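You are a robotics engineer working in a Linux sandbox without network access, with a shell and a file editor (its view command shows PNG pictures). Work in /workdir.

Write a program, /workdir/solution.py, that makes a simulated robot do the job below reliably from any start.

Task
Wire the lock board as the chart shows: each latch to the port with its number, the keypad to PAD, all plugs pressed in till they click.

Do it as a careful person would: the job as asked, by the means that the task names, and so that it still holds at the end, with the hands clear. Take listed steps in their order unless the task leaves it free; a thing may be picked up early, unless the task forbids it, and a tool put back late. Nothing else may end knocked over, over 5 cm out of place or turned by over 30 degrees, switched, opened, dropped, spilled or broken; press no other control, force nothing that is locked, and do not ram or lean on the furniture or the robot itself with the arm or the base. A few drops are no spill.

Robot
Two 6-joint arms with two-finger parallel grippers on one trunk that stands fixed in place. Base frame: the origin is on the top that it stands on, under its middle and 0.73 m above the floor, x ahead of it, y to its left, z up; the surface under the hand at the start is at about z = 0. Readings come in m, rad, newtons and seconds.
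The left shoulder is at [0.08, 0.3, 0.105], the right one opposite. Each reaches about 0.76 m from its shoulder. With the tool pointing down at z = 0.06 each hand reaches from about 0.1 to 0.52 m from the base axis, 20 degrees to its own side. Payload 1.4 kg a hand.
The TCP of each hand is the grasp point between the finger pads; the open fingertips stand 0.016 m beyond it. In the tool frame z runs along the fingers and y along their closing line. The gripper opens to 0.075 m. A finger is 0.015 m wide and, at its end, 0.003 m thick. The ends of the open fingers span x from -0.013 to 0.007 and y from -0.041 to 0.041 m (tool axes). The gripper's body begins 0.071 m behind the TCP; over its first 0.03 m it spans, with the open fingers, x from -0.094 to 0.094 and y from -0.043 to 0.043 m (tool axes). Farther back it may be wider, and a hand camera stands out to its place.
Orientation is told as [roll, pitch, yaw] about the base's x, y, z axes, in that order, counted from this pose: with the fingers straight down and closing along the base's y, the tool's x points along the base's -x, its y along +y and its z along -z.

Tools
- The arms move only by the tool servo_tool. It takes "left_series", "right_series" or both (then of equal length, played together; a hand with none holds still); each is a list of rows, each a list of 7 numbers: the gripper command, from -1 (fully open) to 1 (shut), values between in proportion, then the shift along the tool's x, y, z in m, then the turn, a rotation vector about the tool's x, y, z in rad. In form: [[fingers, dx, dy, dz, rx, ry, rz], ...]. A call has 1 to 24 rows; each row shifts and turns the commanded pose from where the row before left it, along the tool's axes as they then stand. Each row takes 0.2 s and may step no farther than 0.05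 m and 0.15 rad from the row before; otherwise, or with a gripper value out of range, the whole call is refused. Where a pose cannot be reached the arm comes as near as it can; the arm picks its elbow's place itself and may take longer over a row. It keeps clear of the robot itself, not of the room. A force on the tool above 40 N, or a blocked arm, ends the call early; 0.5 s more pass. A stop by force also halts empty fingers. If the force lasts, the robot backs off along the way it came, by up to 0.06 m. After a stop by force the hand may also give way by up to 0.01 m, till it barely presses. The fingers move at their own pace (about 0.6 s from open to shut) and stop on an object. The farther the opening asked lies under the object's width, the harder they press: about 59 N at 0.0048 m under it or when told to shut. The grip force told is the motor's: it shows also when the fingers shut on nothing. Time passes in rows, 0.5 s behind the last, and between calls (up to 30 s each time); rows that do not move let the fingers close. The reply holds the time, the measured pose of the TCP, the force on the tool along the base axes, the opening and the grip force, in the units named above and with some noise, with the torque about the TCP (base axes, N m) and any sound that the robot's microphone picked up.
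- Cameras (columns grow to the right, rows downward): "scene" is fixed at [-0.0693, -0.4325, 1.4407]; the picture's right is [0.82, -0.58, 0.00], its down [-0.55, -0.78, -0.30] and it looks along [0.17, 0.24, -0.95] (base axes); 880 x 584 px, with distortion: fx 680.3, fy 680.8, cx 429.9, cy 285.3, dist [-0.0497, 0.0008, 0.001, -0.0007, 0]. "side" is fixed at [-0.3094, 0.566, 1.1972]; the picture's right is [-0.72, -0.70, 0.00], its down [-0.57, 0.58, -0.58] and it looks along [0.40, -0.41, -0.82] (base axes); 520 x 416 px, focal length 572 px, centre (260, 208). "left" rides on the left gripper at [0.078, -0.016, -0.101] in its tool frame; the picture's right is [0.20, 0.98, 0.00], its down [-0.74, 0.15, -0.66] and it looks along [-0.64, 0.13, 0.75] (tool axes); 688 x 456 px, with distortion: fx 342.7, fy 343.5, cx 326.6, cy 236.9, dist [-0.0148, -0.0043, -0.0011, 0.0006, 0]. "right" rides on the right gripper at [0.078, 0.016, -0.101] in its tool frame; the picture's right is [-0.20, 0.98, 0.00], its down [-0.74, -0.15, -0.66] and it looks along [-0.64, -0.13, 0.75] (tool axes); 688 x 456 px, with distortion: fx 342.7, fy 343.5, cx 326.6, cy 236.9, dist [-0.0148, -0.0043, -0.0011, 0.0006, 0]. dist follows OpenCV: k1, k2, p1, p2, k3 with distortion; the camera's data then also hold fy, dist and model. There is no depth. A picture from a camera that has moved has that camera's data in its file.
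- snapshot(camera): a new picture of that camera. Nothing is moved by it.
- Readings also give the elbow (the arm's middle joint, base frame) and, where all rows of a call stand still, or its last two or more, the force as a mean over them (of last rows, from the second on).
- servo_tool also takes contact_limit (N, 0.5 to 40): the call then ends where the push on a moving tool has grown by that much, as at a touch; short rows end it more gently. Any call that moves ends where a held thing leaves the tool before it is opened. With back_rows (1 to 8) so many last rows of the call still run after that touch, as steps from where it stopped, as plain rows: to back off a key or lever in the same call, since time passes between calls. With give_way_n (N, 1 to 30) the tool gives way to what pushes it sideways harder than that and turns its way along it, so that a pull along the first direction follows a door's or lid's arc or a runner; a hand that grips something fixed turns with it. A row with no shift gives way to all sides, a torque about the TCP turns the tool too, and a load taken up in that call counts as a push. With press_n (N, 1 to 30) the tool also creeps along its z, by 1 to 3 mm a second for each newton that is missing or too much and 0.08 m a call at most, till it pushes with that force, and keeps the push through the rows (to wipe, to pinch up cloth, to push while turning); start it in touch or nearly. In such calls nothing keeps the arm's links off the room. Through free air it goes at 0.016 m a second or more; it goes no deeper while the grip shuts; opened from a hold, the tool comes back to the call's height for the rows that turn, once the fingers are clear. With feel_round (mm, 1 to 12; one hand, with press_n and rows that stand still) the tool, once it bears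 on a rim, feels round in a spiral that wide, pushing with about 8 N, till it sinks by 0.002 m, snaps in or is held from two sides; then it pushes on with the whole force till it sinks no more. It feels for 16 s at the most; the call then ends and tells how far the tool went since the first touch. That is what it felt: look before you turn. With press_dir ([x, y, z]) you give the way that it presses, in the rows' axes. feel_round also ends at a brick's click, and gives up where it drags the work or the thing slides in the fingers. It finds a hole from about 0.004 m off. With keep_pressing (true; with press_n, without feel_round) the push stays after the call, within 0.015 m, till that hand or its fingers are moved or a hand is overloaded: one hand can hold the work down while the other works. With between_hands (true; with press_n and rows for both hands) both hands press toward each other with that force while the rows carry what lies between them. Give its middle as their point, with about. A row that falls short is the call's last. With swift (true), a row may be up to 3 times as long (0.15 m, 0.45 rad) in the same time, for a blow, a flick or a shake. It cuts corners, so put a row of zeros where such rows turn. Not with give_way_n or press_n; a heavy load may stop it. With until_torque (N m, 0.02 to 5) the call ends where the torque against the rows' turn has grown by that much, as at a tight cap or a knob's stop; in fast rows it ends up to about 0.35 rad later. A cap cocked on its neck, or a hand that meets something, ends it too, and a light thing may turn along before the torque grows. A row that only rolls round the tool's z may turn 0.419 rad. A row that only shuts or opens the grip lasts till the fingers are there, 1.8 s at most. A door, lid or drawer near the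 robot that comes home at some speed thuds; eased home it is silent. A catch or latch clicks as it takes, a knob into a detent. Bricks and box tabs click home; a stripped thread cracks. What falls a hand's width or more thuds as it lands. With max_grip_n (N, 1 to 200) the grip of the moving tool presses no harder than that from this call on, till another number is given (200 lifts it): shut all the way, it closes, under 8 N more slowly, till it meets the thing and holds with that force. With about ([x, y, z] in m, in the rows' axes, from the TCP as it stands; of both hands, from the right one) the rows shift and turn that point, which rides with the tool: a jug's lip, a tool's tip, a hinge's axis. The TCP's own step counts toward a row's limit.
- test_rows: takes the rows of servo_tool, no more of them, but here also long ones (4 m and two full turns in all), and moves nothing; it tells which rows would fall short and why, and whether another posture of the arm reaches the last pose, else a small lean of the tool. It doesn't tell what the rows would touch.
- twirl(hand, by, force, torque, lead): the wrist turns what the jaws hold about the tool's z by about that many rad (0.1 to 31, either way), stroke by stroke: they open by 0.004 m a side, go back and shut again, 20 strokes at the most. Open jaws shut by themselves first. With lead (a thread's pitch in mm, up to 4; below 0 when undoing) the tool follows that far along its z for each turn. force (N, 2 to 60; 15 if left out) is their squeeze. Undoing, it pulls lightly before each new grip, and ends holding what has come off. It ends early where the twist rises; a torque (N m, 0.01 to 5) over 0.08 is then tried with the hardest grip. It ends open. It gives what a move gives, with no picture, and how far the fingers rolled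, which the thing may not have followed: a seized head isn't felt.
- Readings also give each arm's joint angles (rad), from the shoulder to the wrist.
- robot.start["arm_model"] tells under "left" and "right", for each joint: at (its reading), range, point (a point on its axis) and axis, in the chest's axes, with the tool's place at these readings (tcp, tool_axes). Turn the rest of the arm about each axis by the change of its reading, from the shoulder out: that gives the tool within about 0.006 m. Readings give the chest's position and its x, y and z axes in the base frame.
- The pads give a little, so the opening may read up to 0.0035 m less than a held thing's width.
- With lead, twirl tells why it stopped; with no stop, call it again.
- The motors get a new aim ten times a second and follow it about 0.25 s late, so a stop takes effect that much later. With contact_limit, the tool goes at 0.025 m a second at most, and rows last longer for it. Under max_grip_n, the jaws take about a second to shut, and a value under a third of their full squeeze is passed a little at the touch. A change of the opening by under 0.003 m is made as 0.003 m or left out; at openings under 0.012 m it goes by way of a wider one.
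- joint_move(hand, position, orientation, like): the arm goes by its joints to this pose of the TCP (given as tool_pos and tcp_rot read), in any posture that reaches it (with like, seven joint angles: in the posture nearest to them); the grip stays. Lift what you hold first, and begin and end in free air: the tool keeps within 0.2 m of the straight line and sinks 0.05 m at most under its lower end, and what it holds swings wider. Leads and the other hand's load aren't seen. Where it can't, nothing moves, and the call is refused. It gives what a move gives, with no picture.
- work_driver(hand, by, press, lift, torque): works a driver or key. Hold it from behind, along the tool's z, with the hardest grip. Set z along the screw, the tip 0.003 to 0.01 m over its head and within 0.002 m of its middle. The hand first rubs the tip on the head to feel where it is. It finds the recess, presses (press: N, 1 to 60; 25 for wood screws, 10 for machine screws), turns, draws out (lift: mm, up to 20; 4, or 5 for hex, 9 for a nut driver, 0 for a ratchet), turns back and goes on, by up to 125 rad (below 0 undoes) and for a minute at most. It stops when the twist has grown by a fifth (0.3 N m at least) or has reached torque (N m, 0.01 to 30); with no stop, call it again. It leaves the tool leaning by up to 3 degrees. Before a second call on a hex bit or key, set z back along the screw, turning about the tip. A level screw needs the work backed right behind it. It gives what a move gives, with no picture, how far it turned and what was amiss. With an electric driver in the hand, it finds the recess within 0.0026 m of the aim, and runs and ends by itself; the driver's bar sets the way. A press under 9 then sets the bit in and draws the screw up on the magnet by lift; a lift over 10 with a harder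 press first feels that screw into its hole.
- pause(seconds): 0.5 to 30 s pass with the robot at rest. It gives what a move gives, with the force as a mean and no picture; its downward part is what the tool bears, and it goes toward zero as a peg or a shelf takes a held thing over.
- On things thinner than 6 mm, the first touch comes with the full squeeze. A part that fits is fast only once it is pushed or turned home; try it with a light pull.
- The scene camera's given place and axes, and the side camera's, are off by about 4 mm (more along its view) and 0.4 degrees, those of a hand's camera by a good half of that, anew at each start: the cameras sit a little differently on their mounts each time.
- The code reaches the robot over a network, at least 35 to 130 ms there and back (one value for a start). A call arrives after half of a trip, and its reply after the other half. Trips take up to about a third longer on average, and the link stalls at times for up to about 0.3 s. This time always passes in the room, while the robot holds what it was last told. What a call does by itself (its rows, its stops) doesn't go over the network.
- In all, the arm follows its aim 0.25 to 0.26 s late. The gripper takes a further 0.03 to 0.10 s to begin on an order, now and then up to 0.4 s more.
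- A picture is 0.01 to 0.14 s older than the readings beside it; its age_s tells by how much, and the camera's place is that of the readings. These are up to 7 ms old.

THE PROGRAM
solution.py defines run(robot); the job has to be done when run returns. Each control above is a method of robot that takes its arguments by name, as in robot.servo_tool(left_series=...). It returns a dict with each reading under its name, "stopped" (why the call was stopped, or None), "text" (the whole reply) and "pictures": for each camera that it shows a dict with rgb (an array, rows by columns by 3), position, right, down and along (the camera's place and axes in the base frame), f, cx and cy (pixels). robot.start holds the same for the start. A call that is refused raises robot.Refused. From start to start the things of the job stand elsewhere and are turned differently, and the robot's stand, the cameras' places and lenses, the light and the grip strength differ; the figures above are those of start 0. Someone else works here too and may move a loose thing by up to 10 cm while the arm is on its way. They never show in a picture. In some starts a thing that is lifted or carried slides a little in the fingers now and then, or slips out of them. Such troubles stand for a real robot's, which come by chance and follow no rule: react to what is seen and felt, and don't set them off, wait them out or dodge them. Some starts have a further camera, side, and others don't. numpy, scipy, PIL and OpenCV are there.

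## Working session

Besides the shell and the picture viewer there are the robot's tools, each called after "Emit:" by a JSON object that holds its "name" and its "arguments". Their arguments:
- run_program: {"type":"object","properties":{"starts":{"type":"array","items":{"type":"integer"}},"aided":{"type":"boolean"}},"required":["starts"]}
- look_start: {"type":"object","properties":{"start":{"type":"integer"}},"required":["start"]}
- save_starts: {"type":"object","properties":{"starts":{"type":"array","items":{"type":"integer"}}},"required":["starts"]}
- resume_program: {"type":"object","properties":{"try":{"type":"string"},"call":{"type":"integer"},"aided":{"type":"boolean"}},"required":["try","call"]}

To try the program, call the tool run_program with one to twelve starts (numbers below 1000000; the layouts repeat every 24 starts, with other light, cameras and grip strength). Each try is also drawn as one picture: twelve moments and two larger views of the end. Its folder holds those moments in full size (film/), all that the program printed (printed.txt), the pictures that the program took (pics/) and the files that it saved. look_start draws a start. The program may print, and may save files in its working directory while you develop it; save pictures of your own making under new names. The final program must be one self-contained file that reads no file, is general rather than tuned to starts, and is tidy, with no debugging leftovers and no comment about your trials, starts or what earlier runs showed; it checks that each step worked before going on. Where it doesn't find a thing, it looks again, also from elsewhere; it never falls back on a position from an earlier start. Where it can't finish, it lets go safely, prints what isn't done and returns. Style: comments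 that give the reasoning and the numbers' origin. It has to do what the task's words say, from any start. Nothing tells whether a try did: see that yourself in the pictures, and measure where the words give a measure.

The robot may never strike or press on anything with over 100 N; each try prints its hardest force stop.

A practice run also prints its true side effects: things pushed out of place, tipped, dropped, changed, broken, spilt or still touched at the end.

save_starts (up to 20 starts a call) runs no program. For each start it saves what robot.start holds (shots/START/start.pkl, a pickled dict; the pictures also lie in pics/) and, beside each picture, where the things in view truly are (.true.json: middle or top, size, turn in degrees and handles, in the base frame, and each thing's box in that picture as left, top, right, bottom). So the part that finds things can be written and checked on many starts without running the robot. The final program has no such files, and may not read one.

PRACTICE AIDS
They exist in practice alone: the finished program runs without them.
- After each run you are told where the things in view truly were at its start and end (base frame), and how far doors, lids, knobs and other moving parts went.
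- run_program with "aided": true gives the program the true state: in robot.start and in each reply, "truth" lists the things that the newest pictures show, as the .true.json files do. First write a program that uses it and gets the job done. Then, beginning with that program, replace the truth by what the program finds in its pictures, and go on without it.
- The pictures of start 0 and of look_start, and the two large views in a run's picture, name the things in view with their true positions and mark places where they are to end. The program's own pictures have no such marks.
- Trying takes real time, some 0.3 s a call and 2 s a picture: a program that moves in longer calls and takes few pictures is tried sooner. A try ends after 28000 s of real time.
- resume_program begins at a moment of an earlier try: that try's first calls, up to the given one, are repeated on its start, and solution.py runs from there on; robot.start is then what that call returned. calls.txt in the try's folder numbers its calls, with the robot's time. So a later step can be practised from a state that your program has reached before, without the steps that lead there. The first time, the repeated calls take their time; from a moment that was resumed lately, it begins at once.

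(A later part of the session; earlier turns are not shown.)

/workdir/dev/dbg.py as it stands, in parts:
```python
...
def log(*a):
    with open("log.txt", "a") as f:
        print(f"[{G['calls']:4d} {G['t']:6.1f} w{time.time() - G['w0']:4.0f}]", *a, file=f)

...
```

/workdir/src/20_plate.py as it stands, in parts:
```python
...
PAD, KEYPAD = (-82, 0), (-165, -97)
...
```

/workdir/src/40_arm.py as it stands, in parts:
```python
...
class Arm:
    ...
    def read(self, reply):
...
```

View /workdir/dev/t.png

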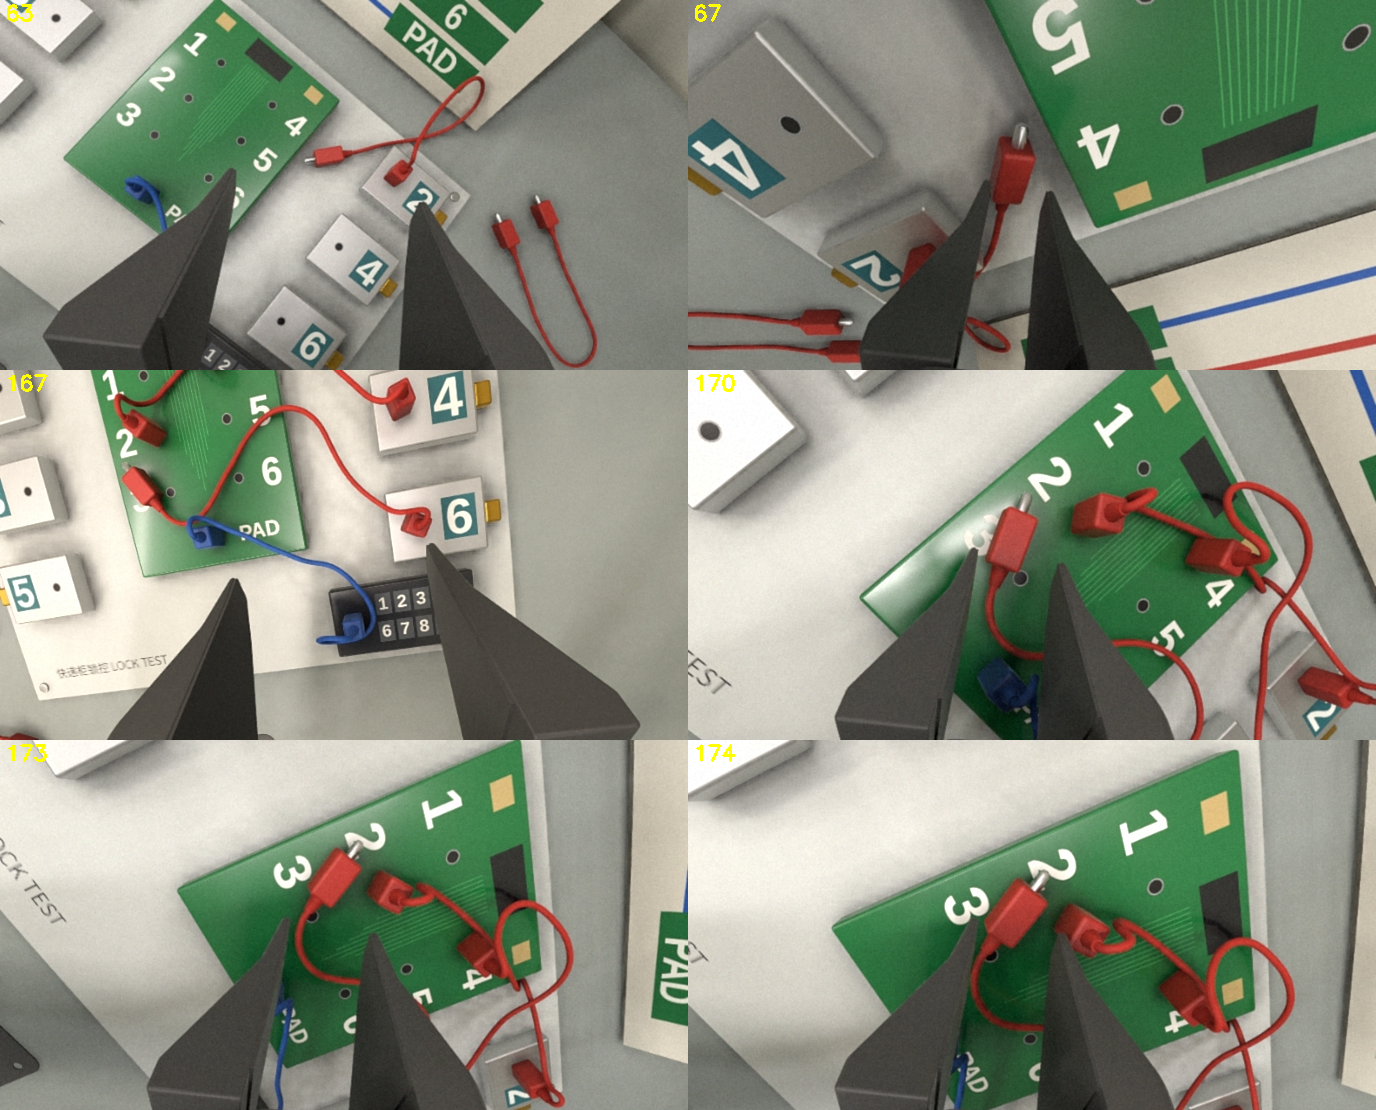

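```bash
cd /workdir/dev; cat > conn.py <<'E'
import re,glob,sys
import numpy as np
for f in sorted(sum([glob.glob('/workdir/runs/'+a+'*/log.txt') for a in sys.argv[1:]],[])):
    blocks=re.split(r'(?m)^(?=.*=== CONNECT)',open(f).read())[1:]
    print('##',f[14:-8])
    for b in blocks:
        head=re.search(r'\[ *(\d+).*CONNECT \w+ (latch \d|port \d|PAD|keypad)',b)
        if not head: continue
        end=re.search(r'END [rb]\[(.*?)\] (hd\S+ tl\S+)',b)
        before=b.split('LAYOUT')[0].split('track')[0]
        cost=re.findall(r'best of \d+: (\S+)(?: [rb]\[(.*?)\])?',before)
        g=re.findall(r'grasp (\S+) \[.*?\] f\S+ (t\S+ r\S+) \(x\S+ y\S+ z(\S+) a(-?\d+)[^)]*\) (\S+)',b)
        st=re.search(r'settled off \[(.*?)\]',b)
        h=re.search(r'held \(x(\S+) y\S+ z(\S+) a(-?\d+)',b)
        lay=re.search(r'LAYING \[(.*?)\]',b)
        rec=re.search(r'RECOVER.*Setback: (.*)',b)
        r=lambda s:'('+','.join(str(round(float(v))) for v in s.split())+')'
        print(f"{head[1]:>4} {head[2]:8s}", 'E'+r(end[1])+end[2] if end else 'S' if cost and 'trace' not in b else '-', cost[-1][0] if cost else '', 'LAYOUT' if 'LAYOUT' in b else (f"{g[-1][1]} z{g[-1][2]} a{g[-1][3]} o{g[-1][4][3:]}" if g else ''), 'off'+r(st[1]) if st else '', f"h({h[1]},{h[2]},{h[3]})" if h and 'LAYOUT' not in b else '', 'lay'+r(lay[1]) if lay else '', 'POP' if b.count('heard pop')>('LAYOUT' in b) else '', 'FAIL '+rec[1].replace('the ','')[-28:] if rec else '')
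E
python3 conn.py 034 035 036 038_start3 | grep -v " S .*[^a-z] *$" | sed 's/  */ /g'
```

```text
## 034_start16
 46 PAD - 9.1 t5 r-2 z10.5 a85 o32 h(1.7,9.3,86) 
 123 port 2 - 10.2 t5 r2 z10.5 a85 o32 h(3.8,9.5,86) FAIL ded pose is now measured one
 148 port 2 - 7.4 FAIL ug is no longer where it was
 163 port 2 - 8.5 t2 r15 z13.5 a-85 o32 h(-8.3,18.5,-83) 
 261 port 4 - 8.2 t11 r-1 z10.5 a65 o32 h(5.0,13.1,64) 
 331 port 6 - 12.5 t5 r-10 z13.5 a85 o32 FAIL left arm does not reach
 347 port 6 - 11.7 t22 r-1 z10.5 a55 o32 h(0.6,16.0,54) 
 428 port 1 - 10.1 t-5 r-0 z10.5 a95 o32 h(0.1,9.5,94) FAIL t be pushed in as it is held
 463 port 1 - 7.8 t-6 r1 z10.5 a75 o32 h(2.8,5.6,78) 
 538 port 3 - inf LAYOUT FAIL ded pose is now measured one
## 034_start3
 43 PAD - inf LAYOUT 
 70 PAD - 8.0 t15 r1 z10.5 a75 o32 h(2.4,9.0,77) 
 162 port 2 - 11.6 t-5 r-1 z10.5 a95 o32 h(3.6,9.2,98) FAIL t be pushed in as it is held
 194 port 2 - 10.0 t10 r-1 z10.5 a65 o32 h(2.1,12.1,65) 
 265 port 4 - 10.5 t5 r-1 z10.5 a85 o32 h(1.6,9.2,87) 
 341 port 6 - 7.6 FAIL ug is no longer where it was
 352 port 6 - inf LAYOUT FAIL rm was stopped: out of reach
 375 latch 6 S 9.6 t-38 r-19 z10.5 a-75 o32 FAIL ug is no longer where it was
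 395 latch 6 S 12.5 t4 r0 z13.5 a85 o32 h(2.9,11.1,89) FAIL ded pose is now measured one
## 035_start11
 44 PAD E(-205,-313,13)hd81 tl104 inf LAYOUT FAIL ded pose is now measured one
 94 keypad S 13.0 FAIL ug is no longer where it was
 100 keypad S 6.1 t20 r1 z8.5 a95 o32 h(3.5,6.3,98) FAIL ded pose is now measured one
 186 PAD E(-130,-78,12)hd-100 tl97 10.0 t1 r-6 z8.5 a75 o32 h(3.1,6.9,81) 
 283 port 2 E(51,-245,12)hd-171 tl61 7.7 t-14 r-2 z8.5 a75 o32 h(2.4,4.9,75) 
 371 port 4 E(-152,-244,8)hd173 tl90 9.0 t15 r-1 z10.5 a75 o32 h(3.4,10.4,74) 
 455 port 6 - inf LAYOUT 
 494 port 6 E(-180,-6,10)hd-158 tl72 8.0 t0 r1 z8.5 a75 o32 h(3.5,6.5,74) POP 
 578 keypad E(-153,-126,16)hd146 tl67 inf LAYOUT FAIL t be pushed in as it is held
 604 port 6 E(-41,-24,24)hd-121 tl2 2.3 t-12 r2 z9.5 a15 o32 h(-0.1,2.5,4) POP 
 642 PAD S 18.0 FAIL ug is no longer where it was
 645 PAD S 11.1 t-0 r-12 z8.5 a75 o32 FAIL ers hold no plug by its body
 711 PAD - inf LAYOUT FAIL ded pose is now measured one
 751 keypad S 8.9 t15 r0 z10.5 a75 o32 h(13.8,10.0,80) POP FAIL g does not click into keypad
## 035_start5
 49 PAD E(-194,-261,8)hd-129 tl90 inf LAYOUT 
 79 PAD E(-150,141,10)hd118 tl91 9.3 t-5 r-2 z10.5 a-85 o32 h(-6.4,10.6,-86) 
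 129 latch 2 S 9.2 t5 r1 z8.5 a85 o32 h(2.0,9.2,87) POP FAIL ded pose is now measured one
 215 port 2 E(16,-206,12)hd-136 tl73 10.7 t-0 r1 z8.5 a75 o32 h(4.7,19.8,76) 
 292 port 4 E(33,-248,9)hd-133 tl89 9.9 t12 r-2 z8.5 a75 o32 h(6.0,21.7,67) 
 334 latch 6 S 7.1 FAIL ug is no longer where it was
 379 port 6 E(-10,-275,8)hd-7 tl90 9.6 t-15 r-0 z10.5 a-75 o32 h(-5.0,11.6,-75) FAIL plug sits badly in fingers
 419 port 6 E(-42,-274,7)hd-9 tl90 10.5 t-14 r-1 z10.5 a-75 o32 h(-5.4,11.5,-76) FAIL plug sits badly in fingers
 452 port 6 E(-56,-267,8)hd-11 tl90 9.8 t-25 r-0 z13.5 a-65 o32 h(-1.2,12.2,-65) POP FAIL ded pose is now measured one
 550 port 6 E(-146,-324,12)hd-53 tl71 8.8 t-37 r0 z10.5 a-35 o32 h(-1.3,10.1,-35) 
 638 port 1 E(43,238,7)hd151 tl90 10.7 t-6 r1 z10.5 a95 o32 h(6.4,10.1,98) 
 726 port 3 E(-188,231,9)hd-177 tl87 10.2 t3 r-15 z10.5 a85 o32 h(3.8,10.5,86) 
 805 port 5 E(69,257,8)hd18 tl90 9.7 t-25 r1 z13.5 a-65 o32 h(-0.9,12.1,-65) 
## 036_start24
 47 PAD E(-137,-312,12)hd-98 tl77 9.4 t33 r12 z10.5 a45 o32 off(3,-1,8) h(-4.8,18.4,40) 
 145 port 2 E(44,-281,7)hd-149 tl91 11.1 t-5 r-1 z8.5 a95 o32 off(0,0,1) h(3.2,8.6,93) 
 224 port 4 E(-97,-252,6)hd-179 tl90 9.8 t5 r-2 z8.5 a85 o32 off(0,1,1) h(3.0,8.2,85) 
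 310 port 6 E(-81,-236,7)hd-125 tl90 11.7 t3 r-1 z10.5 a85 o23 off(1,-1,0) h(3.4,9.4,78) FAIL ded pose is now measured one
 344 port 6 E(-75,-238,10)hd153 tl91 12.0 t6 r16 z10.5 a85 o32 off(1,0,0) h(3.3,8.6,75) FAIL ded pose is now measured one
 377 port 6 E(-50,-224,11)hd143 tl82 9.5 t7 r14 z10.5 a75 o32 off(0,0,0) h(2.7,5.8,77) 
 482 port 1 E(26,289,8)hd146 tl90 10.0 t5 r3 z8.5 a85 o32 off(0,-2,0) h(6.0,9.1,85) 
 574 port 3 E(-121,228,10)hd132 tl90 9.5 t-4 r-5 z8.5 a75 o32 off(-2,-1,0) h(3.7,7.1,77) 
 677 port 5 E(34,224,12)hd-102 tl114 9.2 t12 r2 z8.5 a-75 o32 off(-1,-1,0) h(-5.7,7.4,-76) FAIL ded pose is now measured one
 734 port 5 E(-5,257,6)hd-33 tl89 12.2 t-25 r2 z13.5 a-65 o32 off(-2,0,0) h(-2.6,12.4,-65) FAIL plug sits badly in fingers
 781 port 5 E(-56,278,7)hd-2 tl90 12.7 t-26 r2 z10.5 a-65 o32 off(-2,0,2) h(-5.7,13.3,-66) 
## 036_start42
## 038_start34
 49 PAD E(-154,-314,8)hd-106 tl90 9.6 t15 r1 z8.5 a75 o32 off(1,1,2) h(2.9,6.1,92) 
 146 port 2 E(-2,-272,8)hd-172 tl90 9.9 t5 r2 z8.5 a85 o32 off(0,-1,1) h(2.6,8.6,84) 
 194 latch 4 S 8.9 t5 r-0 z13.5 a85 o32 off(-1,1,0) h(2.4,12.3,82) FAIL ded pose is now measured one
 270 port 4 E(-59,-117,10)hd171 tl90 10.3 t-6 r-2 z8.5 a95 o32 off(4,2,4) h(2.1,7.6,96) 
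 357 port 6 E(52,-229,14)hd-64 tl58 7.9 t13 r-3 z10.5 a55 o32 off(9,4,8) h(1.8,20.1,64) 
 446 port 1 E(22,294,10)hd157 tl89 10.6 t-6 r0 z8.5 a95 o32 off(-3,0,-4) h(2.3,3.3,83) POP 
 504 latch 1 E(71,86,15)hd83 tl60 7.7 t-17 r12 z8.5 a75 o32 off(-2,1,-2) h(3.4,5.5,75) 
 603 port 3 E(-42,231,11)hd136 tl92 11.1 t9 r6 z10.5 a85 o32 off(-2,0,-1) h(5.6,10.2,63) 
 650 latch 5 S 4.3 FAIL ug is no longer where it was
 656 latch 5 S 9.5 FAIL ug is no longer where it was
 703 port 5 E(84,236,10)hd9 tl98 16.3 LAYOUT off(-1,-1,-2) lay(-240,230,2) 
 737 port 5 E(-242,174,9)hd125 tl90 10.3 t23 r11 z10.5 a65 o32 off(2,3,5) h(8.9,14.5,59) 
## 038_start36
 45 PAD E(-8,-227,17)hd-61 tl66 9.8 FAIL ug is no longer where it was
 60 PAD E(-4,-226,14)hd-69 tl73 14.1 LAYOUT off(-1,-1,0) lay(-260,-190,2) 
 100 PAD E(-237,-152,9)hd-131 tl89 9.1 t11 r-0 z10.5 a65 o32 off(0,1,0) h(0.1,8.0,66) 
 193 port 2 E(-8,-236,8)hd-169 tl89 15.2 LAYOUT off(0,0,0) lay(-20,-10,18) 
 226 port 2 E(41,-93,10)hd141 tl90 11.9 t-5 r2 z10.5 a95 o23 off(5,0,8) FAIL ers hold no plug by its body
 246 port 2 E(50,-87,10)hd135 tl90 15.2 t-6 r1 z10.5 a95 o32 off(7,-3,6) h(10.1,15.4,88) 
 319 port 4 E(-43,-234,11)hd-126 tl75 9.0 t9 r-1 z10.5 a65 o32 off(-5,7,12) h(-1.5,19.1,64) 
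 355 latch 6 S 6.8 FAIL ug is no longer where it was
 400 port 6 E(68,-231,16)hd-87 tl129 22.9 LAYOUT off(0,0,0) lay(-40,-30,18) 
 430 port 6 E(26,43,27)hd19 tl88 11.2 FAIL ug is no longer where it was
 440 port 6 E(26,49,26)hd18 tl89 12.5 t28 r-1 z13.5 a65 o32 off(3,-2,5) h(6.4,21.0,72) FAIL g does not click into port 6
 533 port 6 E(21,-21,27)hd109 tl90 13.3 t-5 r-3 z8.5 a95 o32 off(0,1,1) FAIL ers hold no plug by its body
 547 port 6 E(19,-17,28)hd111 tl89 14.7 t-4 r12 z10.5 a85 o32 off(2,0,4) FAIL ers hold no plug by its body
 562 port 6 E(17,-13,30)hd125 tl83 13.5 t20 r17 z13.5 a65 o32 off(3,5,2) FAIL ers hold no plug by its body
 608 port 6 E(-36,41,27)hd29 tl90 9.6 t34 r8 z13.5 a55 o32 off(0,-1,2) FAIL ers hold no plug by its body
 624 port 6 E(-24,45,26)hd30 tl90 11.8 t15 r2 z10.5 a75 o32 off(0,-3,10) FAIL ers hold no plug by its body
## 038_start38
 46 PAD E(-39,-224,13)hd105 tl111 inf LAYOUT off(0,0,-1) lay(-260,-190,2) 
 86 PAD E(-226,-184,9)hd162 tl90 9.0 t3 r0 z8.5 a85 o32 off(0,1,0) h(2.8,10.9,79) 
 172 port 2 E(-114,-248,8)hd180 tl90 9.5 t5 r-1 z8.5 a85 o32 off(-1,1,0) h(1.8,8.3,83) 
 252 port 4 E(-195,-242,8)hd178 tl90 10.6 t14 r-1 z10.5 a75 o23 off(0,0,0) h(2.9,9.0,77) 
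 329 port 6 E(15,-233,14)hd-67 tl60 8.2 FAIL ug can't be taken as it lies
 340 port 6 E(14,-232,14)hd-56 tl62 8.6 t-19 r-2 z10.5 a-65 o32 off(-1,1,2) h(-3.1,8.8,-63) FAIL t be pushed in as it is held
 478 port 6 E(-5,-224,17)hd-36 tl54 10.7 t-39 r19 z10.5 a-15 o32 off(1,0,1) h(1.2,9.6,-6) 
 544 port 1 E(-68,274,8)hd169 tl90 9.4 t5 r1 z8.5 a85 o32 off(0,-1,0) h(4.2,8.2,84) 
 625 port 3 E(-134,61,14)hd167 tl87 11.7 t3 r-23 z10.5 a85 o23 off(0,1,2) h(7.0,10.5,95) 
 708 port 4 E(-102,-278,9)hd-136 tl90 8.6 t14 r-2 z10.5 a75 o32 off(-3,2,0) h(2.1,9.7,76) 
 795 port 5 E(10,263,8)hd-4 tl90 11.6 t3 r-5 z10.5 a85 o32 off(2,0,0) h(9.3,9.6,83) 
```

```bash
cd /workdir; ls; wc -l src/*.py dev/*.py; ls runs | tail -20
```

```text
bak
dev
pics
runs
shots
solution.py
src
start0
   138 src/10_base.py
   288 src/20_plate.py
   287 src/30_plug.py
    69 src/33_cord.py
    60 src/35_fingers.py
   252 src/40_arm.py
   219 src/50_room.py
   179 src/60_plan.py
   599 src/70_job.py
    10 src/90_run.py
     3 dev/c1.py
    10 dev/c2.py
    18 dev/cam0.py
    22 dev/cases.py
    18 dev/conn.py
    14 dev/cp.py
   177 dev/dbg.py
    30 dev/e.py
    18 dev/e1.py
    23 dev/e2.py
     9 dev/ed.py
    27 dev/env.py
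    24 dev/fing0.py
    44 dev/fitdig.py
    13 dev/fp.py
    15 dev/fp2.py
    12 dev/grid.py
    13 dev/h1.py
    10 dev/h2.py
    35 dev/h3.py
    15 dev/h4.py
    24 dev/h5.py
    13 dev/h6.py
    17 dev/j1.py
     7 dev/j2.py
     6 dev/join.py
    25 dev/k1.py
     7 dev/k2.py
    15 dev/kin.py
    83 dev/lib0.py
    18 dev/lint.py
    12 dev/mk.py
    13 dev/mont.py
    20 dev/mont2.py
    14 dev/o1.py
     3 dev/o2.py
    17 dev/o3.py
     8 dev/o4.py
    12 dev/o5.py
    14 dev/o6.py
    12 dev/o7.py
   176 dev/old_30_plug.py
    15 dev/orth.py
    26 dev/orth2.py
    21 dev/orth3.py
    33 dev/p1.py
    30 dev/p2.py
    81 dev/plate0.py
    72 dev/plug0.py
     1 dev/redfirst.py
    15 dev/s1.py
    29 dev/s2.py
    20 dev/s3.py
    52 dev/sfm.py
    23 dev/st2.py
     8 dev/stack.py
    32 dev/steps.py
    17 dev/sv.py
    42 dev/t1.py
    19 dev/t2.py
     9 dev/t3.py
    21 dev/t4.py
     6 dev/t5.py
    20 dev/tr.py
    19 dev/turns.py
    44 dev/x1.py
    28 dev/x10.py
    37 dev/x2.py
    30 dev/x3.py
    28 dev/x4.py
    33 dev/x5.py
    36 dev/x6.py
    19 dev/x7.py
    41 dev/x8.py
    55 dev/x9.py
    59 dev/x_common.py
    40 dev/x_lay.py
     1 dev/x_pre.py
    16 dev/x_self.py
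    12 dev/z.py
  4257 total
026_start20
026_start7
027_start1
027_start10
028_start10
029_start0
030_start10
031_start10
032_start10
033_start1
034_start16
034_start3
035_start11
035_start5
036_start24
036_start42
038_start34
038_start36
038_start38
038_start42
```

```bash
cd /workdir; cat src/70_job.py | head -520
```

```text
# ---------------------------------------------------------------------------
# The job
# ---------------------------------------------------------------------------

HIGH, LOW = 0.16, 0.10          # the TCP's height on its way: over the cords, or with a lead that is tied
SURE = 0.6                      # the share of a plug's outline that has to agree; a cord reaches 0.57
HARD = 13                       # the cost from which a way to a socket is better avoided; 8 is usual
TRIES = 12                      # for each socket
LIGHT_GRIP = 1.5                # N: holds a plug, yet lets 2 to 4 N at its nose turn it


def off_ray(view, through, point):
    """How far a point lies from the line of sight through another."""
    return norm(np.cross(point - view.t, through - view.t)) / norm(through - view.t)


def among(place, places):
    return any(norm(place - other) < 0.015 for other in places)


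def around(*places):
    return np.vstack([place + ring(0.035, 0)[::2] for place in places])


class Job:
    def __init__(self, robot):
        self.robot = robot
        self.arms = {hand: Arm(robot, hand) for hand in SIDE}
        self.room = None
        self.active = None          # the arm that is away from its rest
        self.spots = []             # where the scene camera sees red or blue that no hand has looked at
        self.spares = []            # the unused leads' plugs, as they lay when the last lead was taken
        self.taken_from = None      # the pose at which the plug in the hand was taken
        self.sighted = set()        # the hands that have found themselves by the plate
        self.tries = dict.fromkeys(SOCKETS, 0)
        self.laid_out = set()       # the sockets for which a free end has been laid out

    # -- getting about

    def prepare(self):
        """Find the plate, the chart and the leads. The arms hide one part at the start and another at rest."""
        pictures = self.robot.start["pictures"]
        views = [View(pictures["scene"])]
        match = search_plate(views[0])
        if match[0] < PLATE_MATCH and "side" in pictures:
            match = max(match, search_plate(View(pictures["side"])), key=first)
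        self.room = Room(match[1], self.arms)
        for arm in sorted(self.arms.values(), key=lambda arm: -self.room.route(arm, self.room.rest(arm), HIGH)[1]):
            self.park(arm)
        views.append(self.overview())
        match = max(match, search_plate(views[1]), key=first)
        for y, arm in itertools.product((0.2, 0.0), self.arms.values()):
            if match[0] < PLATE_MATCH:
                _, pose, _ = self.room.viewpoint(arm, around(np.array([0.35, y * SIDE[arm.hand], 0.0])))
                self.travel(arm, pose, HIGH)
                match = max(match, search_plate(arm.picture()), key=first)
                self.park(arm)
        if match[0] < PLATE_MATCH:
            raise Setback("the lock board is not in sight")
        self.room.plate = match[1]
        self.room.chart = find_chart(views, self.room.plate)
        self.spots = [spot for view in views for spot in self.spots_in(view)]

    def overview(self):
        return View(self.robot.snapshot(camera="scene")["pictures"]["scene"])

    def spots_in(self, view):
        """Kind and place of whatever is red or blue and as thick as a plug, 4 to 14 pixels from afar."""
        spots = []
        for kind in SHAPE:
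            depth = cv2.distanceTransform((view.colour(kind) > 0).astype(np.uint8), cv2.DIST_L2, 5)
            rows, cols = np.nonzero((depth >= cv2.dilate(depth, np.ones((5, 5)))) & (depth > 1.9) & (depth < 7))
            if len(rows):
                rays = view.rays(np.c_[cols, rows])
                places = view.t + rays * (0.007 - view.t[2]) / rays[:, 2:]
                spots += [(kind, place) for place in places if self.room.on_bench(place)]
        return spots

    def travel(self, arm, pose, height):
        goal = arm.joints_for(*pose)
        arm.check_reach([goal])
        self.go(arm, goal, height)

    def go(self, arm, goal, height):
        joints, gap = self.room.route(arm, goal, height)
        if gap < 0:
            # No lean clears that line, so go by way of the rest, where the arm is drawn in.
            between = self.room.rest(arm)
            between[0] = arm.q[0]
            arm.through(self.room.route(arm, between, height)[0])
            joints, _ = self.room.route(arm, goal, height)
        arm.through(joints)

    def park(self, arm):
        arm.open_to(FULL_OPENING)
        self.go(arm, self.room.rest(arm), HIGH)

    def use(self, arm):
        """Only one arm is out at a time. Before its first work it finds itself by the plate."""
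        if self.active not in (None, arm):
            self.park(self.active)
        self.active = arm
        earlier = []
        while arm.hand not in self.sighted:
            _, pose, ray = self.room.viewpoint(arm, around(self.room.plate.point(-20, 50 * SIDE[arm.hand])), earlier)
            if pose is None or len(earlier) > 4:
                raise Setback(f"the {arm.hand} hand does not see the plate")
            earlier.append(ray)
            self.travel(arm, pose, HIGH)
            if arm.sight_plate(arm.picture(), self.room.plate):
                self.sighted.add(arm.hand)

    def look(self, arm):
        view = arm.picture()
        arm.sight_plate(view, self.room.plate)
        return view

    # -- finding plugs

    def look_at(self, points, earlier):
        """A picture of those points by the hand that gets there best, from a new side."""
        options = [(*self.room.viewpoint(arm, points, earlier), arm) for arm in self.arms.values()]
        _, pose, ray, arm = min(options, key=lambda option: option[0] + 1.5 * (option[3] is not self.active))
        if pose is None:
            return None
        earlier.append(ray)
        self.use(arm)
        arm.open_to(FULL_OPENING)
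        self.travel(arm, pose, HIGH)
        return self.look(arm)

    def loose_in(self, view, kind, centre, radius, height=0.012):
        """The plugs near `centre` that are in no socket."""
        seated = [plug.place for plug in self.room.seated.values() if plug.kind == kind]

        def wanted(place):
            return norm(place - centre) < radius and all(off_ray(view, place, other) > 0.009 for other in seated)

        return [plug for plug in plugs_in(view, kind, wanted, self.room.ground_at, height)
                if plug.quality > SURE and -0.015 < plug.place[2] < 0.1 and self.room.on_bench(plug.place)
                and not among(plug.place, seated)]

    def remember(self, view, kind, centre, radius):
        """Bring the list of loose plugs up to date for the part of the bench that the view shows well."""
        def shown(place):
            return (norm(place - centre) < radius and norm(place - view.t) < 0.42
                    and view.shows(place + 0.02 * CORNERS * [1, 1, 0]).all())

        def better(new):
            """A partly hidden plug may seem to stand on end; then an earlier, clearer fit counts."""
            same = [old for old in self.room.loose if old.kind == kind and off_ray(view, new.place, old.place) < 0.01]
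            return new if new.flat else max([new, *same], key=lambda plug: plug.quality)

        found = [better(new) for new in self.loose_in(view, kind, centre, radius)]
        self.room.loose = [old for old in self.room.loose if old.kind != kind or not shown(old.place)
                           and all(norm(old.place - new.place) > 0.025 for new in found)] + found
        self.spots = [(colour, place) for colour, place in self.spots if colour != kind or not shown(place)]

    def best_of(self, plugs, socket):
        """Cost, Planner and Grasp: the cheapest way to get one of the plugs into the socket."""
        plate, best = self.room.plate, (np.inf, None, None)
        hole = plate.point(*SOCKETS[socket])
        for plug in sorted(plugs, key=lambda plug: norm(plug.place - hole)):
            # A plug that is left behind near the chart tends to be dragged against it.
            left = max([plate.local(other.place)[0] - 75 for other in plugs if are_mates(plug, other)] + [0])
            for arm in self.arms.values():
                extra = 12 * norm(plug.place - hole) + 0.06 * left + 0.5 * (arm is not self.active)
                planner = Planner(self.room, arm, plug.kind, socket, plug.place)
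                cost, grasp = planner.grasp(plug, best[0] - extra)
                best = min(best, (cost + extra, planner, grasp), key=first)
        return best

    def find_spare(self, kind, socket):
        """Planner and Grasp for the best plug of an unused lead."""
        plate, hole = self.room.plate, self.room.plate.point(*SOCKETS[socket])
        side = np.sign(SOCKETS[socket][1])
        beside = [plate.point(x, s * y, -11) for s in (side, -side) for y in (290, 460) for x in (-200, 0)]
        earlier = []
        for search in range(2 + len(beside)):
            if search == 1:
                self.rest()
                self.spots = self.spots_in(self.overview())
            while True:
                spots = [place for colour, place in self.spots
                         if colour == kind and (search > 0 or plate.local(place)[1] * side > 0)]
                if not spots:
                    break
                near = min(spots, key=lambda place: norm(place - hole))
                group = [place for place in spots if norm(place - near) < 0.2]
                target = (np.min(group, 0) + np.max(group, 0)) / 2
                view = self.look_at(np.array(group), [])
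                self.spots = [spot for spot in self.spots if spot[1] is not near]
                if view:
                    self.remember(view, kind, target, 0.3)
            view = self.look_at(around(beside[search - 2]), earlier) if search > 1 else None
            if view:
                self.remember(view, kind, beside[search - 2], 0.3)
            best = self.best_of([plug for plug in self.room.loose if plug.kind == kind], socket)
            if best[1]:
                return best[1:]
        raise Setback(f"no {kind} lead is in reach for {socket}")

    def follow_cord(self, anchor):
        """The free plug on the cord of a seated one, or None."""
        def near(place):
            return norm(place - anchor.place) < 0.34

        kind, views, earlier, stale = anchor.kind, [], [], list(self.room.loose)
        spares = [plug.place for plug in self.spares if plug.kind == kind and near(plug.place)]
        # The free end has trailed along from where the lead lay, and mostly ends within 0.2 m.
        back = (anchor.source - anchor.place) * [1, 1, 0]
        points = around(anchor.place, anchor.place + 0.04 * UP + 0.06 * anchor.trail,
                        anchor.place * [1, 1, 0] + back * 0.18 / max(norm(back), 0.18))
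        for looks in range(6):
            view = self.look_at(points, earlier)
            if view:
                views = views[-2:] + [view]
                self.remember(view, kind, anchor.place, 0.36)
            if len(views) < 2:
                continue
            ends = [plug for plug in self.room.loose if plug.kind == kind and near(plug.place)]
            cord, misfits = trace_cord(views, self.room.plate, anchor, ends)
            # The right end mostly misfits by 0.3 to 1, any other by far more than 1.5.
            fitting = [end for end, misfit in zip(ends, misfits) if misfit < 1.2]
            if len(fitting) == 1:
                return fitting[0]
            # Where much of the cord is hidden, the trace fails. But if the unused leads are seen to
            # lie as before, the one other plug is the end; one of those plugs may have been this lead's.
            seen = [plug for plug in ends if plug not in stale]
            others = [plug for plug in seen
                      if not among(plug.place, spares) and not any(are_mates(plug, other) for other in ends)]
            unsure = [place for place in spares if not among(place, [plug.place for plug in seen])]
            unsure += [place for colour, place in self.spots if colour == kind and near(place)]
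            if len(others) == 1 and len(unsure) <= (looks > 3):
                return others[0]
            if others and looks % 2:
                points = around(anchor.place, *unsure, *[plug.place for plug in others])
            else:
                points = around(*cord[::12], cord[-1])
        return None

    def track(self, view, plug):
        """The same plug in a new picture."""
        if plug in self.room.seated.values():
            return plug
        others = [other.place for other in self.room.loose if other is not plug]
        seen = [either_side(view, refine_plug(view, plug.kind, plug.pose, plug.flat, plug.ground))]
        if seen[0].quality < 0.78:
            seen += [new for new in self.loose_in(view, plug.kind, plug.place, 0.06, plug.place[2] - plug.ground)
                     if all(norm(new.place - other) > min(0.015, norm(new.place - plug.place)) for other in others)]
        new = max(seen, key=lambda new: new.quality - 4 * norm(new.place - plug.place))
        self.room.loose = [other for other in self.room.loose if other is not plug]
        if new.quality < 0.5:
            raise Setback("the plug is no longer where it was")
        self.room.loose.append(new)
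        return new

    # -- handling a plug

    def approach(self, planner, grasp):
        """Close in on a plug with a new look at each stage; gives the Grasp as revised, and its pose."""
        arm, plug = planner.arm, grasp.plug
        self.use(arm)
        arm.open_to(PICK_OPENINGS[0])
        self.travel(arm, backed(grasp.pose(plug), 0.055), HIGH)
        near = 0                                # how many looks were taken from just over the plug
        for looks in range(8):
            plug = self.track(self.look(arm), plug)
            if not looks or not grasp.suits(plug):
                grasp = planner.grasp(plug, near=grasp.axes)[1] or grasp
            if not grasp.suits(plug):
                raise Setback("the plug can't be taken as it lies")
            pose = grasp.pose(plug)
            turn = norm(rot_vector(arm.pose[1].T @ pose[1]))
            off = norm((pose[1].T @ (arm.at(GRIP) - pose[0]) - GRIP)[:2]) + 0.015 * turn
            if off > (0.016 if near else 0.025) or turn > 0.6:
                arm.move(backed(arm.pose, 0.02))
                self.travel(arm, backed(pose, 0.055), LOW)
                near = 0
            elif near and off < grasp.opening / 2 - 0.0085 + 0.002 * (near - 1):
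                return grasp, pose
            else:
                arm.open_to(grasp.opening)
                arm.move(*[backed(pose, by) for by in ((0.018,) if near else (0.03, 0.018))], step=0.012)
                near += 1
        raise Setback("the plug keeps moving")

    def pick(self, planner, grasp):
        """Take a plug and lift it, out of its socket if it is in one; gives it as held."""
        arm, room = planner.arm, self.room
        grasp, pose = self.approach(planner, grasp)
        seated = grasp.plug in room.seated.values()
        arm.move(backed(pose, 0.007), pose, step=0.008)
        arm.settle(pose, GRIP, 0.002, 1)
        # A finger that meets something fixed at full speed strikes it hard; under 8 N they shut slowly.
        arm.open_to(0)
        for squeeze in (7, 15, 30, 200) if seated else (7, 200):
            arm.wait(max_grip_n=squeeze)
        self.check_grip(arm)
        room.loose = [other for other in room.loose
                      if norm(other.place - arm.at(GRIP)) > 0.015 and not are_mates(grasp.plug, other)]
        if seated:
            self.pull_out(arm, grasp, pose)
        self.taken_from = pose
        arm.through([room.raised(arm, pose[0][2] + 0.05)])
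        return self.see_held(arm, Held(planner.kind, arm.span > 0.0144, grasp.held.place, grasp.held.angle), 0.006, 0.45)

    def pull_out(self, arm, grasp, pose):
        """A plug comes out of its socket at about 9 N, and is heard to."""
        for force in (10, 15):
            arm.bear([shifted(pose, 0.012 * UP)], grasp.held.tip, force * UP, 4)
            if "pop" in arm.heard:
                arm.heard = ""
                self.room.seated = {socket: plug for socket, plug in self.room.seated.items() if plug is not grasp.plug}
                return
        raise Setback("the plug does not come out")

    @staticmethod
    def check_grip(arm):
        """The body's sides measure 14 and 15 mm; a cord that is caught with it adds more."""
        if not 0.0132 < arm.span < 0.0156:
            raise Setback("the fingers hold no plug by its body")

    def glance(self, arm, guess, shift=0.003, turn=0.2):
        """Quality and pose of the plug in the fingers. A cord that crosses it may suggest a wrong pose,
        so one far from the guess has to fit clearly better."""
        self.check_grip(arm)
        view = self.look(arm).seen_from(arm.mount)
        near = fit_held(view, guess, shift, turn)
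        wide = fit_held(view, guess, 0.009, 0.7) if near[0] < 0.6 else near
        return wide if wide[0] > near[0] + 0.1 else near

    def see_held(self, arm, guess, *doubt):
        """The plug in the fingers. If a cord hides it, the hand rises and swivels for another look."""
        quality, held = self.glance(arm, guess, *doubt)
        if quality < 0.55:
            p, R = shifted(arm.pose, 0.025 * UP)
            arm.move((p, R))
            arm.through([max((arm.joints_for(p, rot_z(by) @ R) for by in (0.5, -0.5)), key=joint_margin)])
            quality, held = max(self.glance(arm, guess, *doubt), (quality, held), key=first)
        if quality < 0.4:
            raise Setback("the plug sits badly in the fingers")
        return held

    def turn(self, planner, turn, height):
        """Turn the plug in the fingers against a wall, step by step; gives it as then held."""
        arm = planner.arm
        self.travel(arm, shifted(turn.pose(turn.held, turn.held, 0.004), 0.022 * UP), height)
        held, force = self.see_held(arm, turn.held), 4.0
        for steps in itertools.count():
            left = turn.sense * (held.angle - turn.angle)
            now, then = (planner.insertion(plug)[0] for plug in (held, turned(held, turn.angle)))
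            if left < np.radians(6) or now < then + turn_risk(held):
                break
            if steps == 7 or force > 10:
                self.room.failed.append(arm.pose)
                break
            aim = turned(held, held.angle - turn.sense * left / np.ceil(left / np.radians(25)))
            start, (p, R) = turn.pose(held, aim, 0.004), turn.pose(aim, aim)
            arm.move(shifted(start, 0.016 * UP), start, step=0.012, max_grip_n=LIGHT_GRIP)
            arm.settle(start, held.tip, 0.002, 2)
            arm.bear([turn.pose(held, aim), (p, R)], held.tip, force * turn.way)
            # By how much the hand has fallen short tells what force was lacking, at the arm's 0.3 N/mm.
            force += 300 * (p + R @ held.tip - arm.at(held.tip)) @ turn.way
            # The wall hides the plug's front, so the look is taken over it.
            clear = shifted(arm.pose, -0.003 * turn.way)
            arm.move(clear, shifted(clear, 0.018 * UP))
            held = self.see_held(arm, turned(held, (held.angle + 2 * aim.angle) / 3), 0.004, 0.35)
        arm.move(shifted(arm.pose, 0.012 * UP), max_grip_n=200)
        return held

    def gauged(self, arm, held):
        """The plug that stands on the board's level, seen anew if it shows well.

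        A picture tells the line of sight to it well but its distance only to 1.5 mm. Weighed
        against the arm's 0.7 mm in height, a tip that seems 1 mm too high is 1 mm farther off.
        """
        _, held = max(self.glance(arm, held), (0.45, held), key=first)
        sight, down = (held.place - arm.mount[1]) / norm(held.place - arm.mount[1]), -arm.pose[1][2]
        high = np.clip(arm.at(held.tip)[2] - TOP, -0.006, 0.006)
        return held.at(held.place + high * (sight + (1 - sight @ down) * down), held.angle)

    def enter(self, arm, held, facing, hole, aside):
        """Stand the plug beside the socket, then on it, each time corrected by the last miss.

        Gives the plug as held once its tip has sunk into the socket's mouth, else None.
        """
        pose = upright_pose(held, facing, hole + aside)
        landing, above = arm.joints_for(*pose), arm.joints_for(*shifted(pose, 0.014 * UP))
        arm.check_reach([landing, above])
        descent = landing - above
        arm.land(landing, descent, held.tip)
        held, aim = self.gauged(arm, held), hole
        # What is left in doubt is mostly the distance from the camera, so the search runs that way.
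        search = iter([(-2.5, 0), (2.5, 0), (0, 2.2), (0, -2.2), (-4.5, 0), (4.5, 0)] * 2)
        for attempt in range(9):
            goal = arm.joints_for(*upright_pose(held, facing, np.r_[aim[:2], arm.at(held.tip)[2]]))
            arm.check_reach([goal])
            landing = landing + goal - arm.q
            arm.land(landing, descent, held.tip)
            self.look(arm)
            tip = arm.at(held.tip)
            if tip[2] < TOP - 0.0009 and norm((tip - hole)[:2]) < 0.006:
                return held
            if norm((tip - aim)[:2]) < 0.0013:
                aim = hole + rot_z(facing)[:, :2] @ next(search) / 1000
        return None

    def push(self, arm, held, facing, hole):
        """Push the plug home in steps of force; tells whether it clicked."""
        clicks = arm.heard.count("snap")
        # A plug snaps in at 15 to 22 N, 9 mm deep; from about 27 N on it slides in the fingers.
        for force in (18, 26):
            # The jolt of the click may set off the stop at 40 N, which does no harm.
            with contextlib.suppress(Setback):
                arm.bear([upright_pose(held, facing, hole - 0.009 * UP)], held.tip, -force * UP, 6)
            if arm.heard.count("snap") > clicks:
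                break
        arm.send([(arm.command + arm.q) / 2, arm.q])
        return arm.heard.count("snap") > clicks

    def insert(self, arm, socket, held, facing, height):
        hole = self.room.plate.point(*SOCKETS[socket])
        # The flat to touch lies clear of the socket: beside a round one, along a blue one, off the keys.
        aside = 0.009 * heading(facing + np.pi / 2) if held.kind == "red" else 0.014 * self.room.plate.R[:, 0]
        self.travel(arm, upright_pose(held, facing, hole + aside + 0.03 * UP), height)
        for side in (1, -1, 1):
            held = self.see_held(arm, held)
            entered = self.enter(arm, held, facing, hole, side * aside)
            if entered and self.push(arm, entered, facing, hole):
                return
            arm.move(shifted(arm.pose, 0.02 * UP), step=0.005)
        raise Setback(f"the plug does not click into {socket}")

    def release(self, arm):
        arm.open_to(RELEASE_OPENING)
        for _ in range(3):
            arm.wait(2, max_grip_n=200)
            if arm.opening > 0.022:
                break
        self.taken_from = None
        arm.move(shifted(arm.pose, 0.02 * UP), backed(shifted(arm.pose, 0.02 * UP), 0.025), step=0.015)
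        # A cord may be looped round the fingers. It slips off as they rise, but not once they are wide open.
        arm.through([self.room.raised(arm, HIGH - 0.02)])

    def end_cost(self, kind, place, hole, socket):
        """The cost of bringing a free end into `socket` that has trailed to `place` from the plug in `hole`."""
        x, y, _ = place - hole
        return self.best_of([Plug(kind, lying(*place[:2], np.arctan2(y, x), place[2] + 0.007))], socket)[0]

    def trails_badly(self, planner, socket):
        """Whether a lead from afar would leave its free end hard to take; that trails 0.15 to 0.2 m behind."""
        back = (planner.source - planner.hole) * [1, 1, 0]
        return norm(back) > 0.25 and any(
            self.end_cost(planner.kind, planner.hole * [1, 1, 0] + far * back / norm(back), planner.hole, socket) > HARD
            for far in (0.15, 0.2))

    def laying(self, planner, socket):
        """A good place to let the free end down for `socket`, and the joint angles that do so; or None."""
        (places, clear), hole, options = self.room.open_ground(), planner.hole, []
        goal, far = self.room.plate.point(*SOCKETS[socket]), np.linalg.norm((places - hole)[:, :2], axis=1)
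        # The plug comes down within about 40 mm of the aim. A cord that gets caught on its way pulls plugs out.
        worth = np.minimum(clear, 0.05) - [self.room.detour(hole + 0.013 * UP, place, goal + 0.013 * UP) / 2 for place in places]
        worth[(far < 0.11) | (far > 0.19)] = -1
        for _ in range(8):
            k = worth.argmax()
            # The lead hangs 0.27 m long: it passes over the other cords from 0.39 m and lies down from 0.25 m.
            joints = self.room.hanging(planner.arm, places[k], (0.39, 0.32, 0.25))
            if joints:
                options.append((min(self.end_cost(planner.kind, places[k], hole, socket), 20) - 150 * worth[k], places[k], joints))
            worth[np.linalg.norm(places - places[k], axis=1) < 0.05] = -1
        return min(options, key=first)[1:] if options else None

    def lay_out(self, tied, socket):
        """For a free end that is out of sight or reach: pull the lead out of `tied`, lay it out and plug it in again."""
        _, planner, grasp = self.best_of([self.room.seated[tied]], tied)
        laying = planner and self.laying(planner, socket)
        if not laying:
            raise Setback(f"the lead in {tied} can't be laid out")
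        self.seat(planner, tied, self.pick(planner, grasp), LOW, laying)

    def connect(self, kind, socket, other):
        """Put a plug into the socket: the free end of the lead in the socket `other`, or else a new lead's."""
        if other in self.room.seated:
            end = self.follow_cord(self.room.seated[other]) if self.tries[socket] % 4 else None
            cost, planner, grasp = self.best_of([end] if end else [], socket)
            # A grasp that barely fits is worth the risk only once the lead has been laid out.
            if cost > (2 * HARD if socket in self.laid_out else HARD):
                self.laid_out.add(socket)
                self.room.loose = [plug for plug in self.room.loose if plug is not end]
                self.lay_out(other, socket)
            else:
                self.seat(planner, socket, self.pick(planner, grasp), LOW)
        else:
            planner, grasp = self.find_spare(kind, socket)
            held = self.pick(planner, grasp)
            self.spares = list(self.room.loose)
            self.seat(planner, socket, held, HIGH, self.trails_badly(planner, other) and self.laying(planner, other))

    def seat(self, planner, socket, held, height, laying=None):
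        """Turn the held plug upright, lay the lead out if that is asked for, and push the plug home."""
        arm, kind = planner.arm, planner.kind
        planner.obstacles = self.room.obstacles(arm)
        for _ in range(3):
            _, turn = planner.way(held)
            if turn:
                held, height = self.turn(planner, turn, height), LOW
        if laying:
            planner.source, joints = laying
        _, facing = planner.insertion(held)
        if facing is None:
            raise Setback("the plug can't be pushed in as it is held")
        if laying:
            self.go(arm, joints[0], 0.39)
            arm.wait(8)                         # till the lead stops swinging
            arm.ramp(joints[1:], [4, 4])
            height = LOW
        self.insert(arm, socket, held, facing, height)
        seated = Plug(kind, (tool_axes(facing), planner.hole + SHAPE[kind].half[2] * UP))
        seated.trail, seated.source = -heading(facing), planner.source
```

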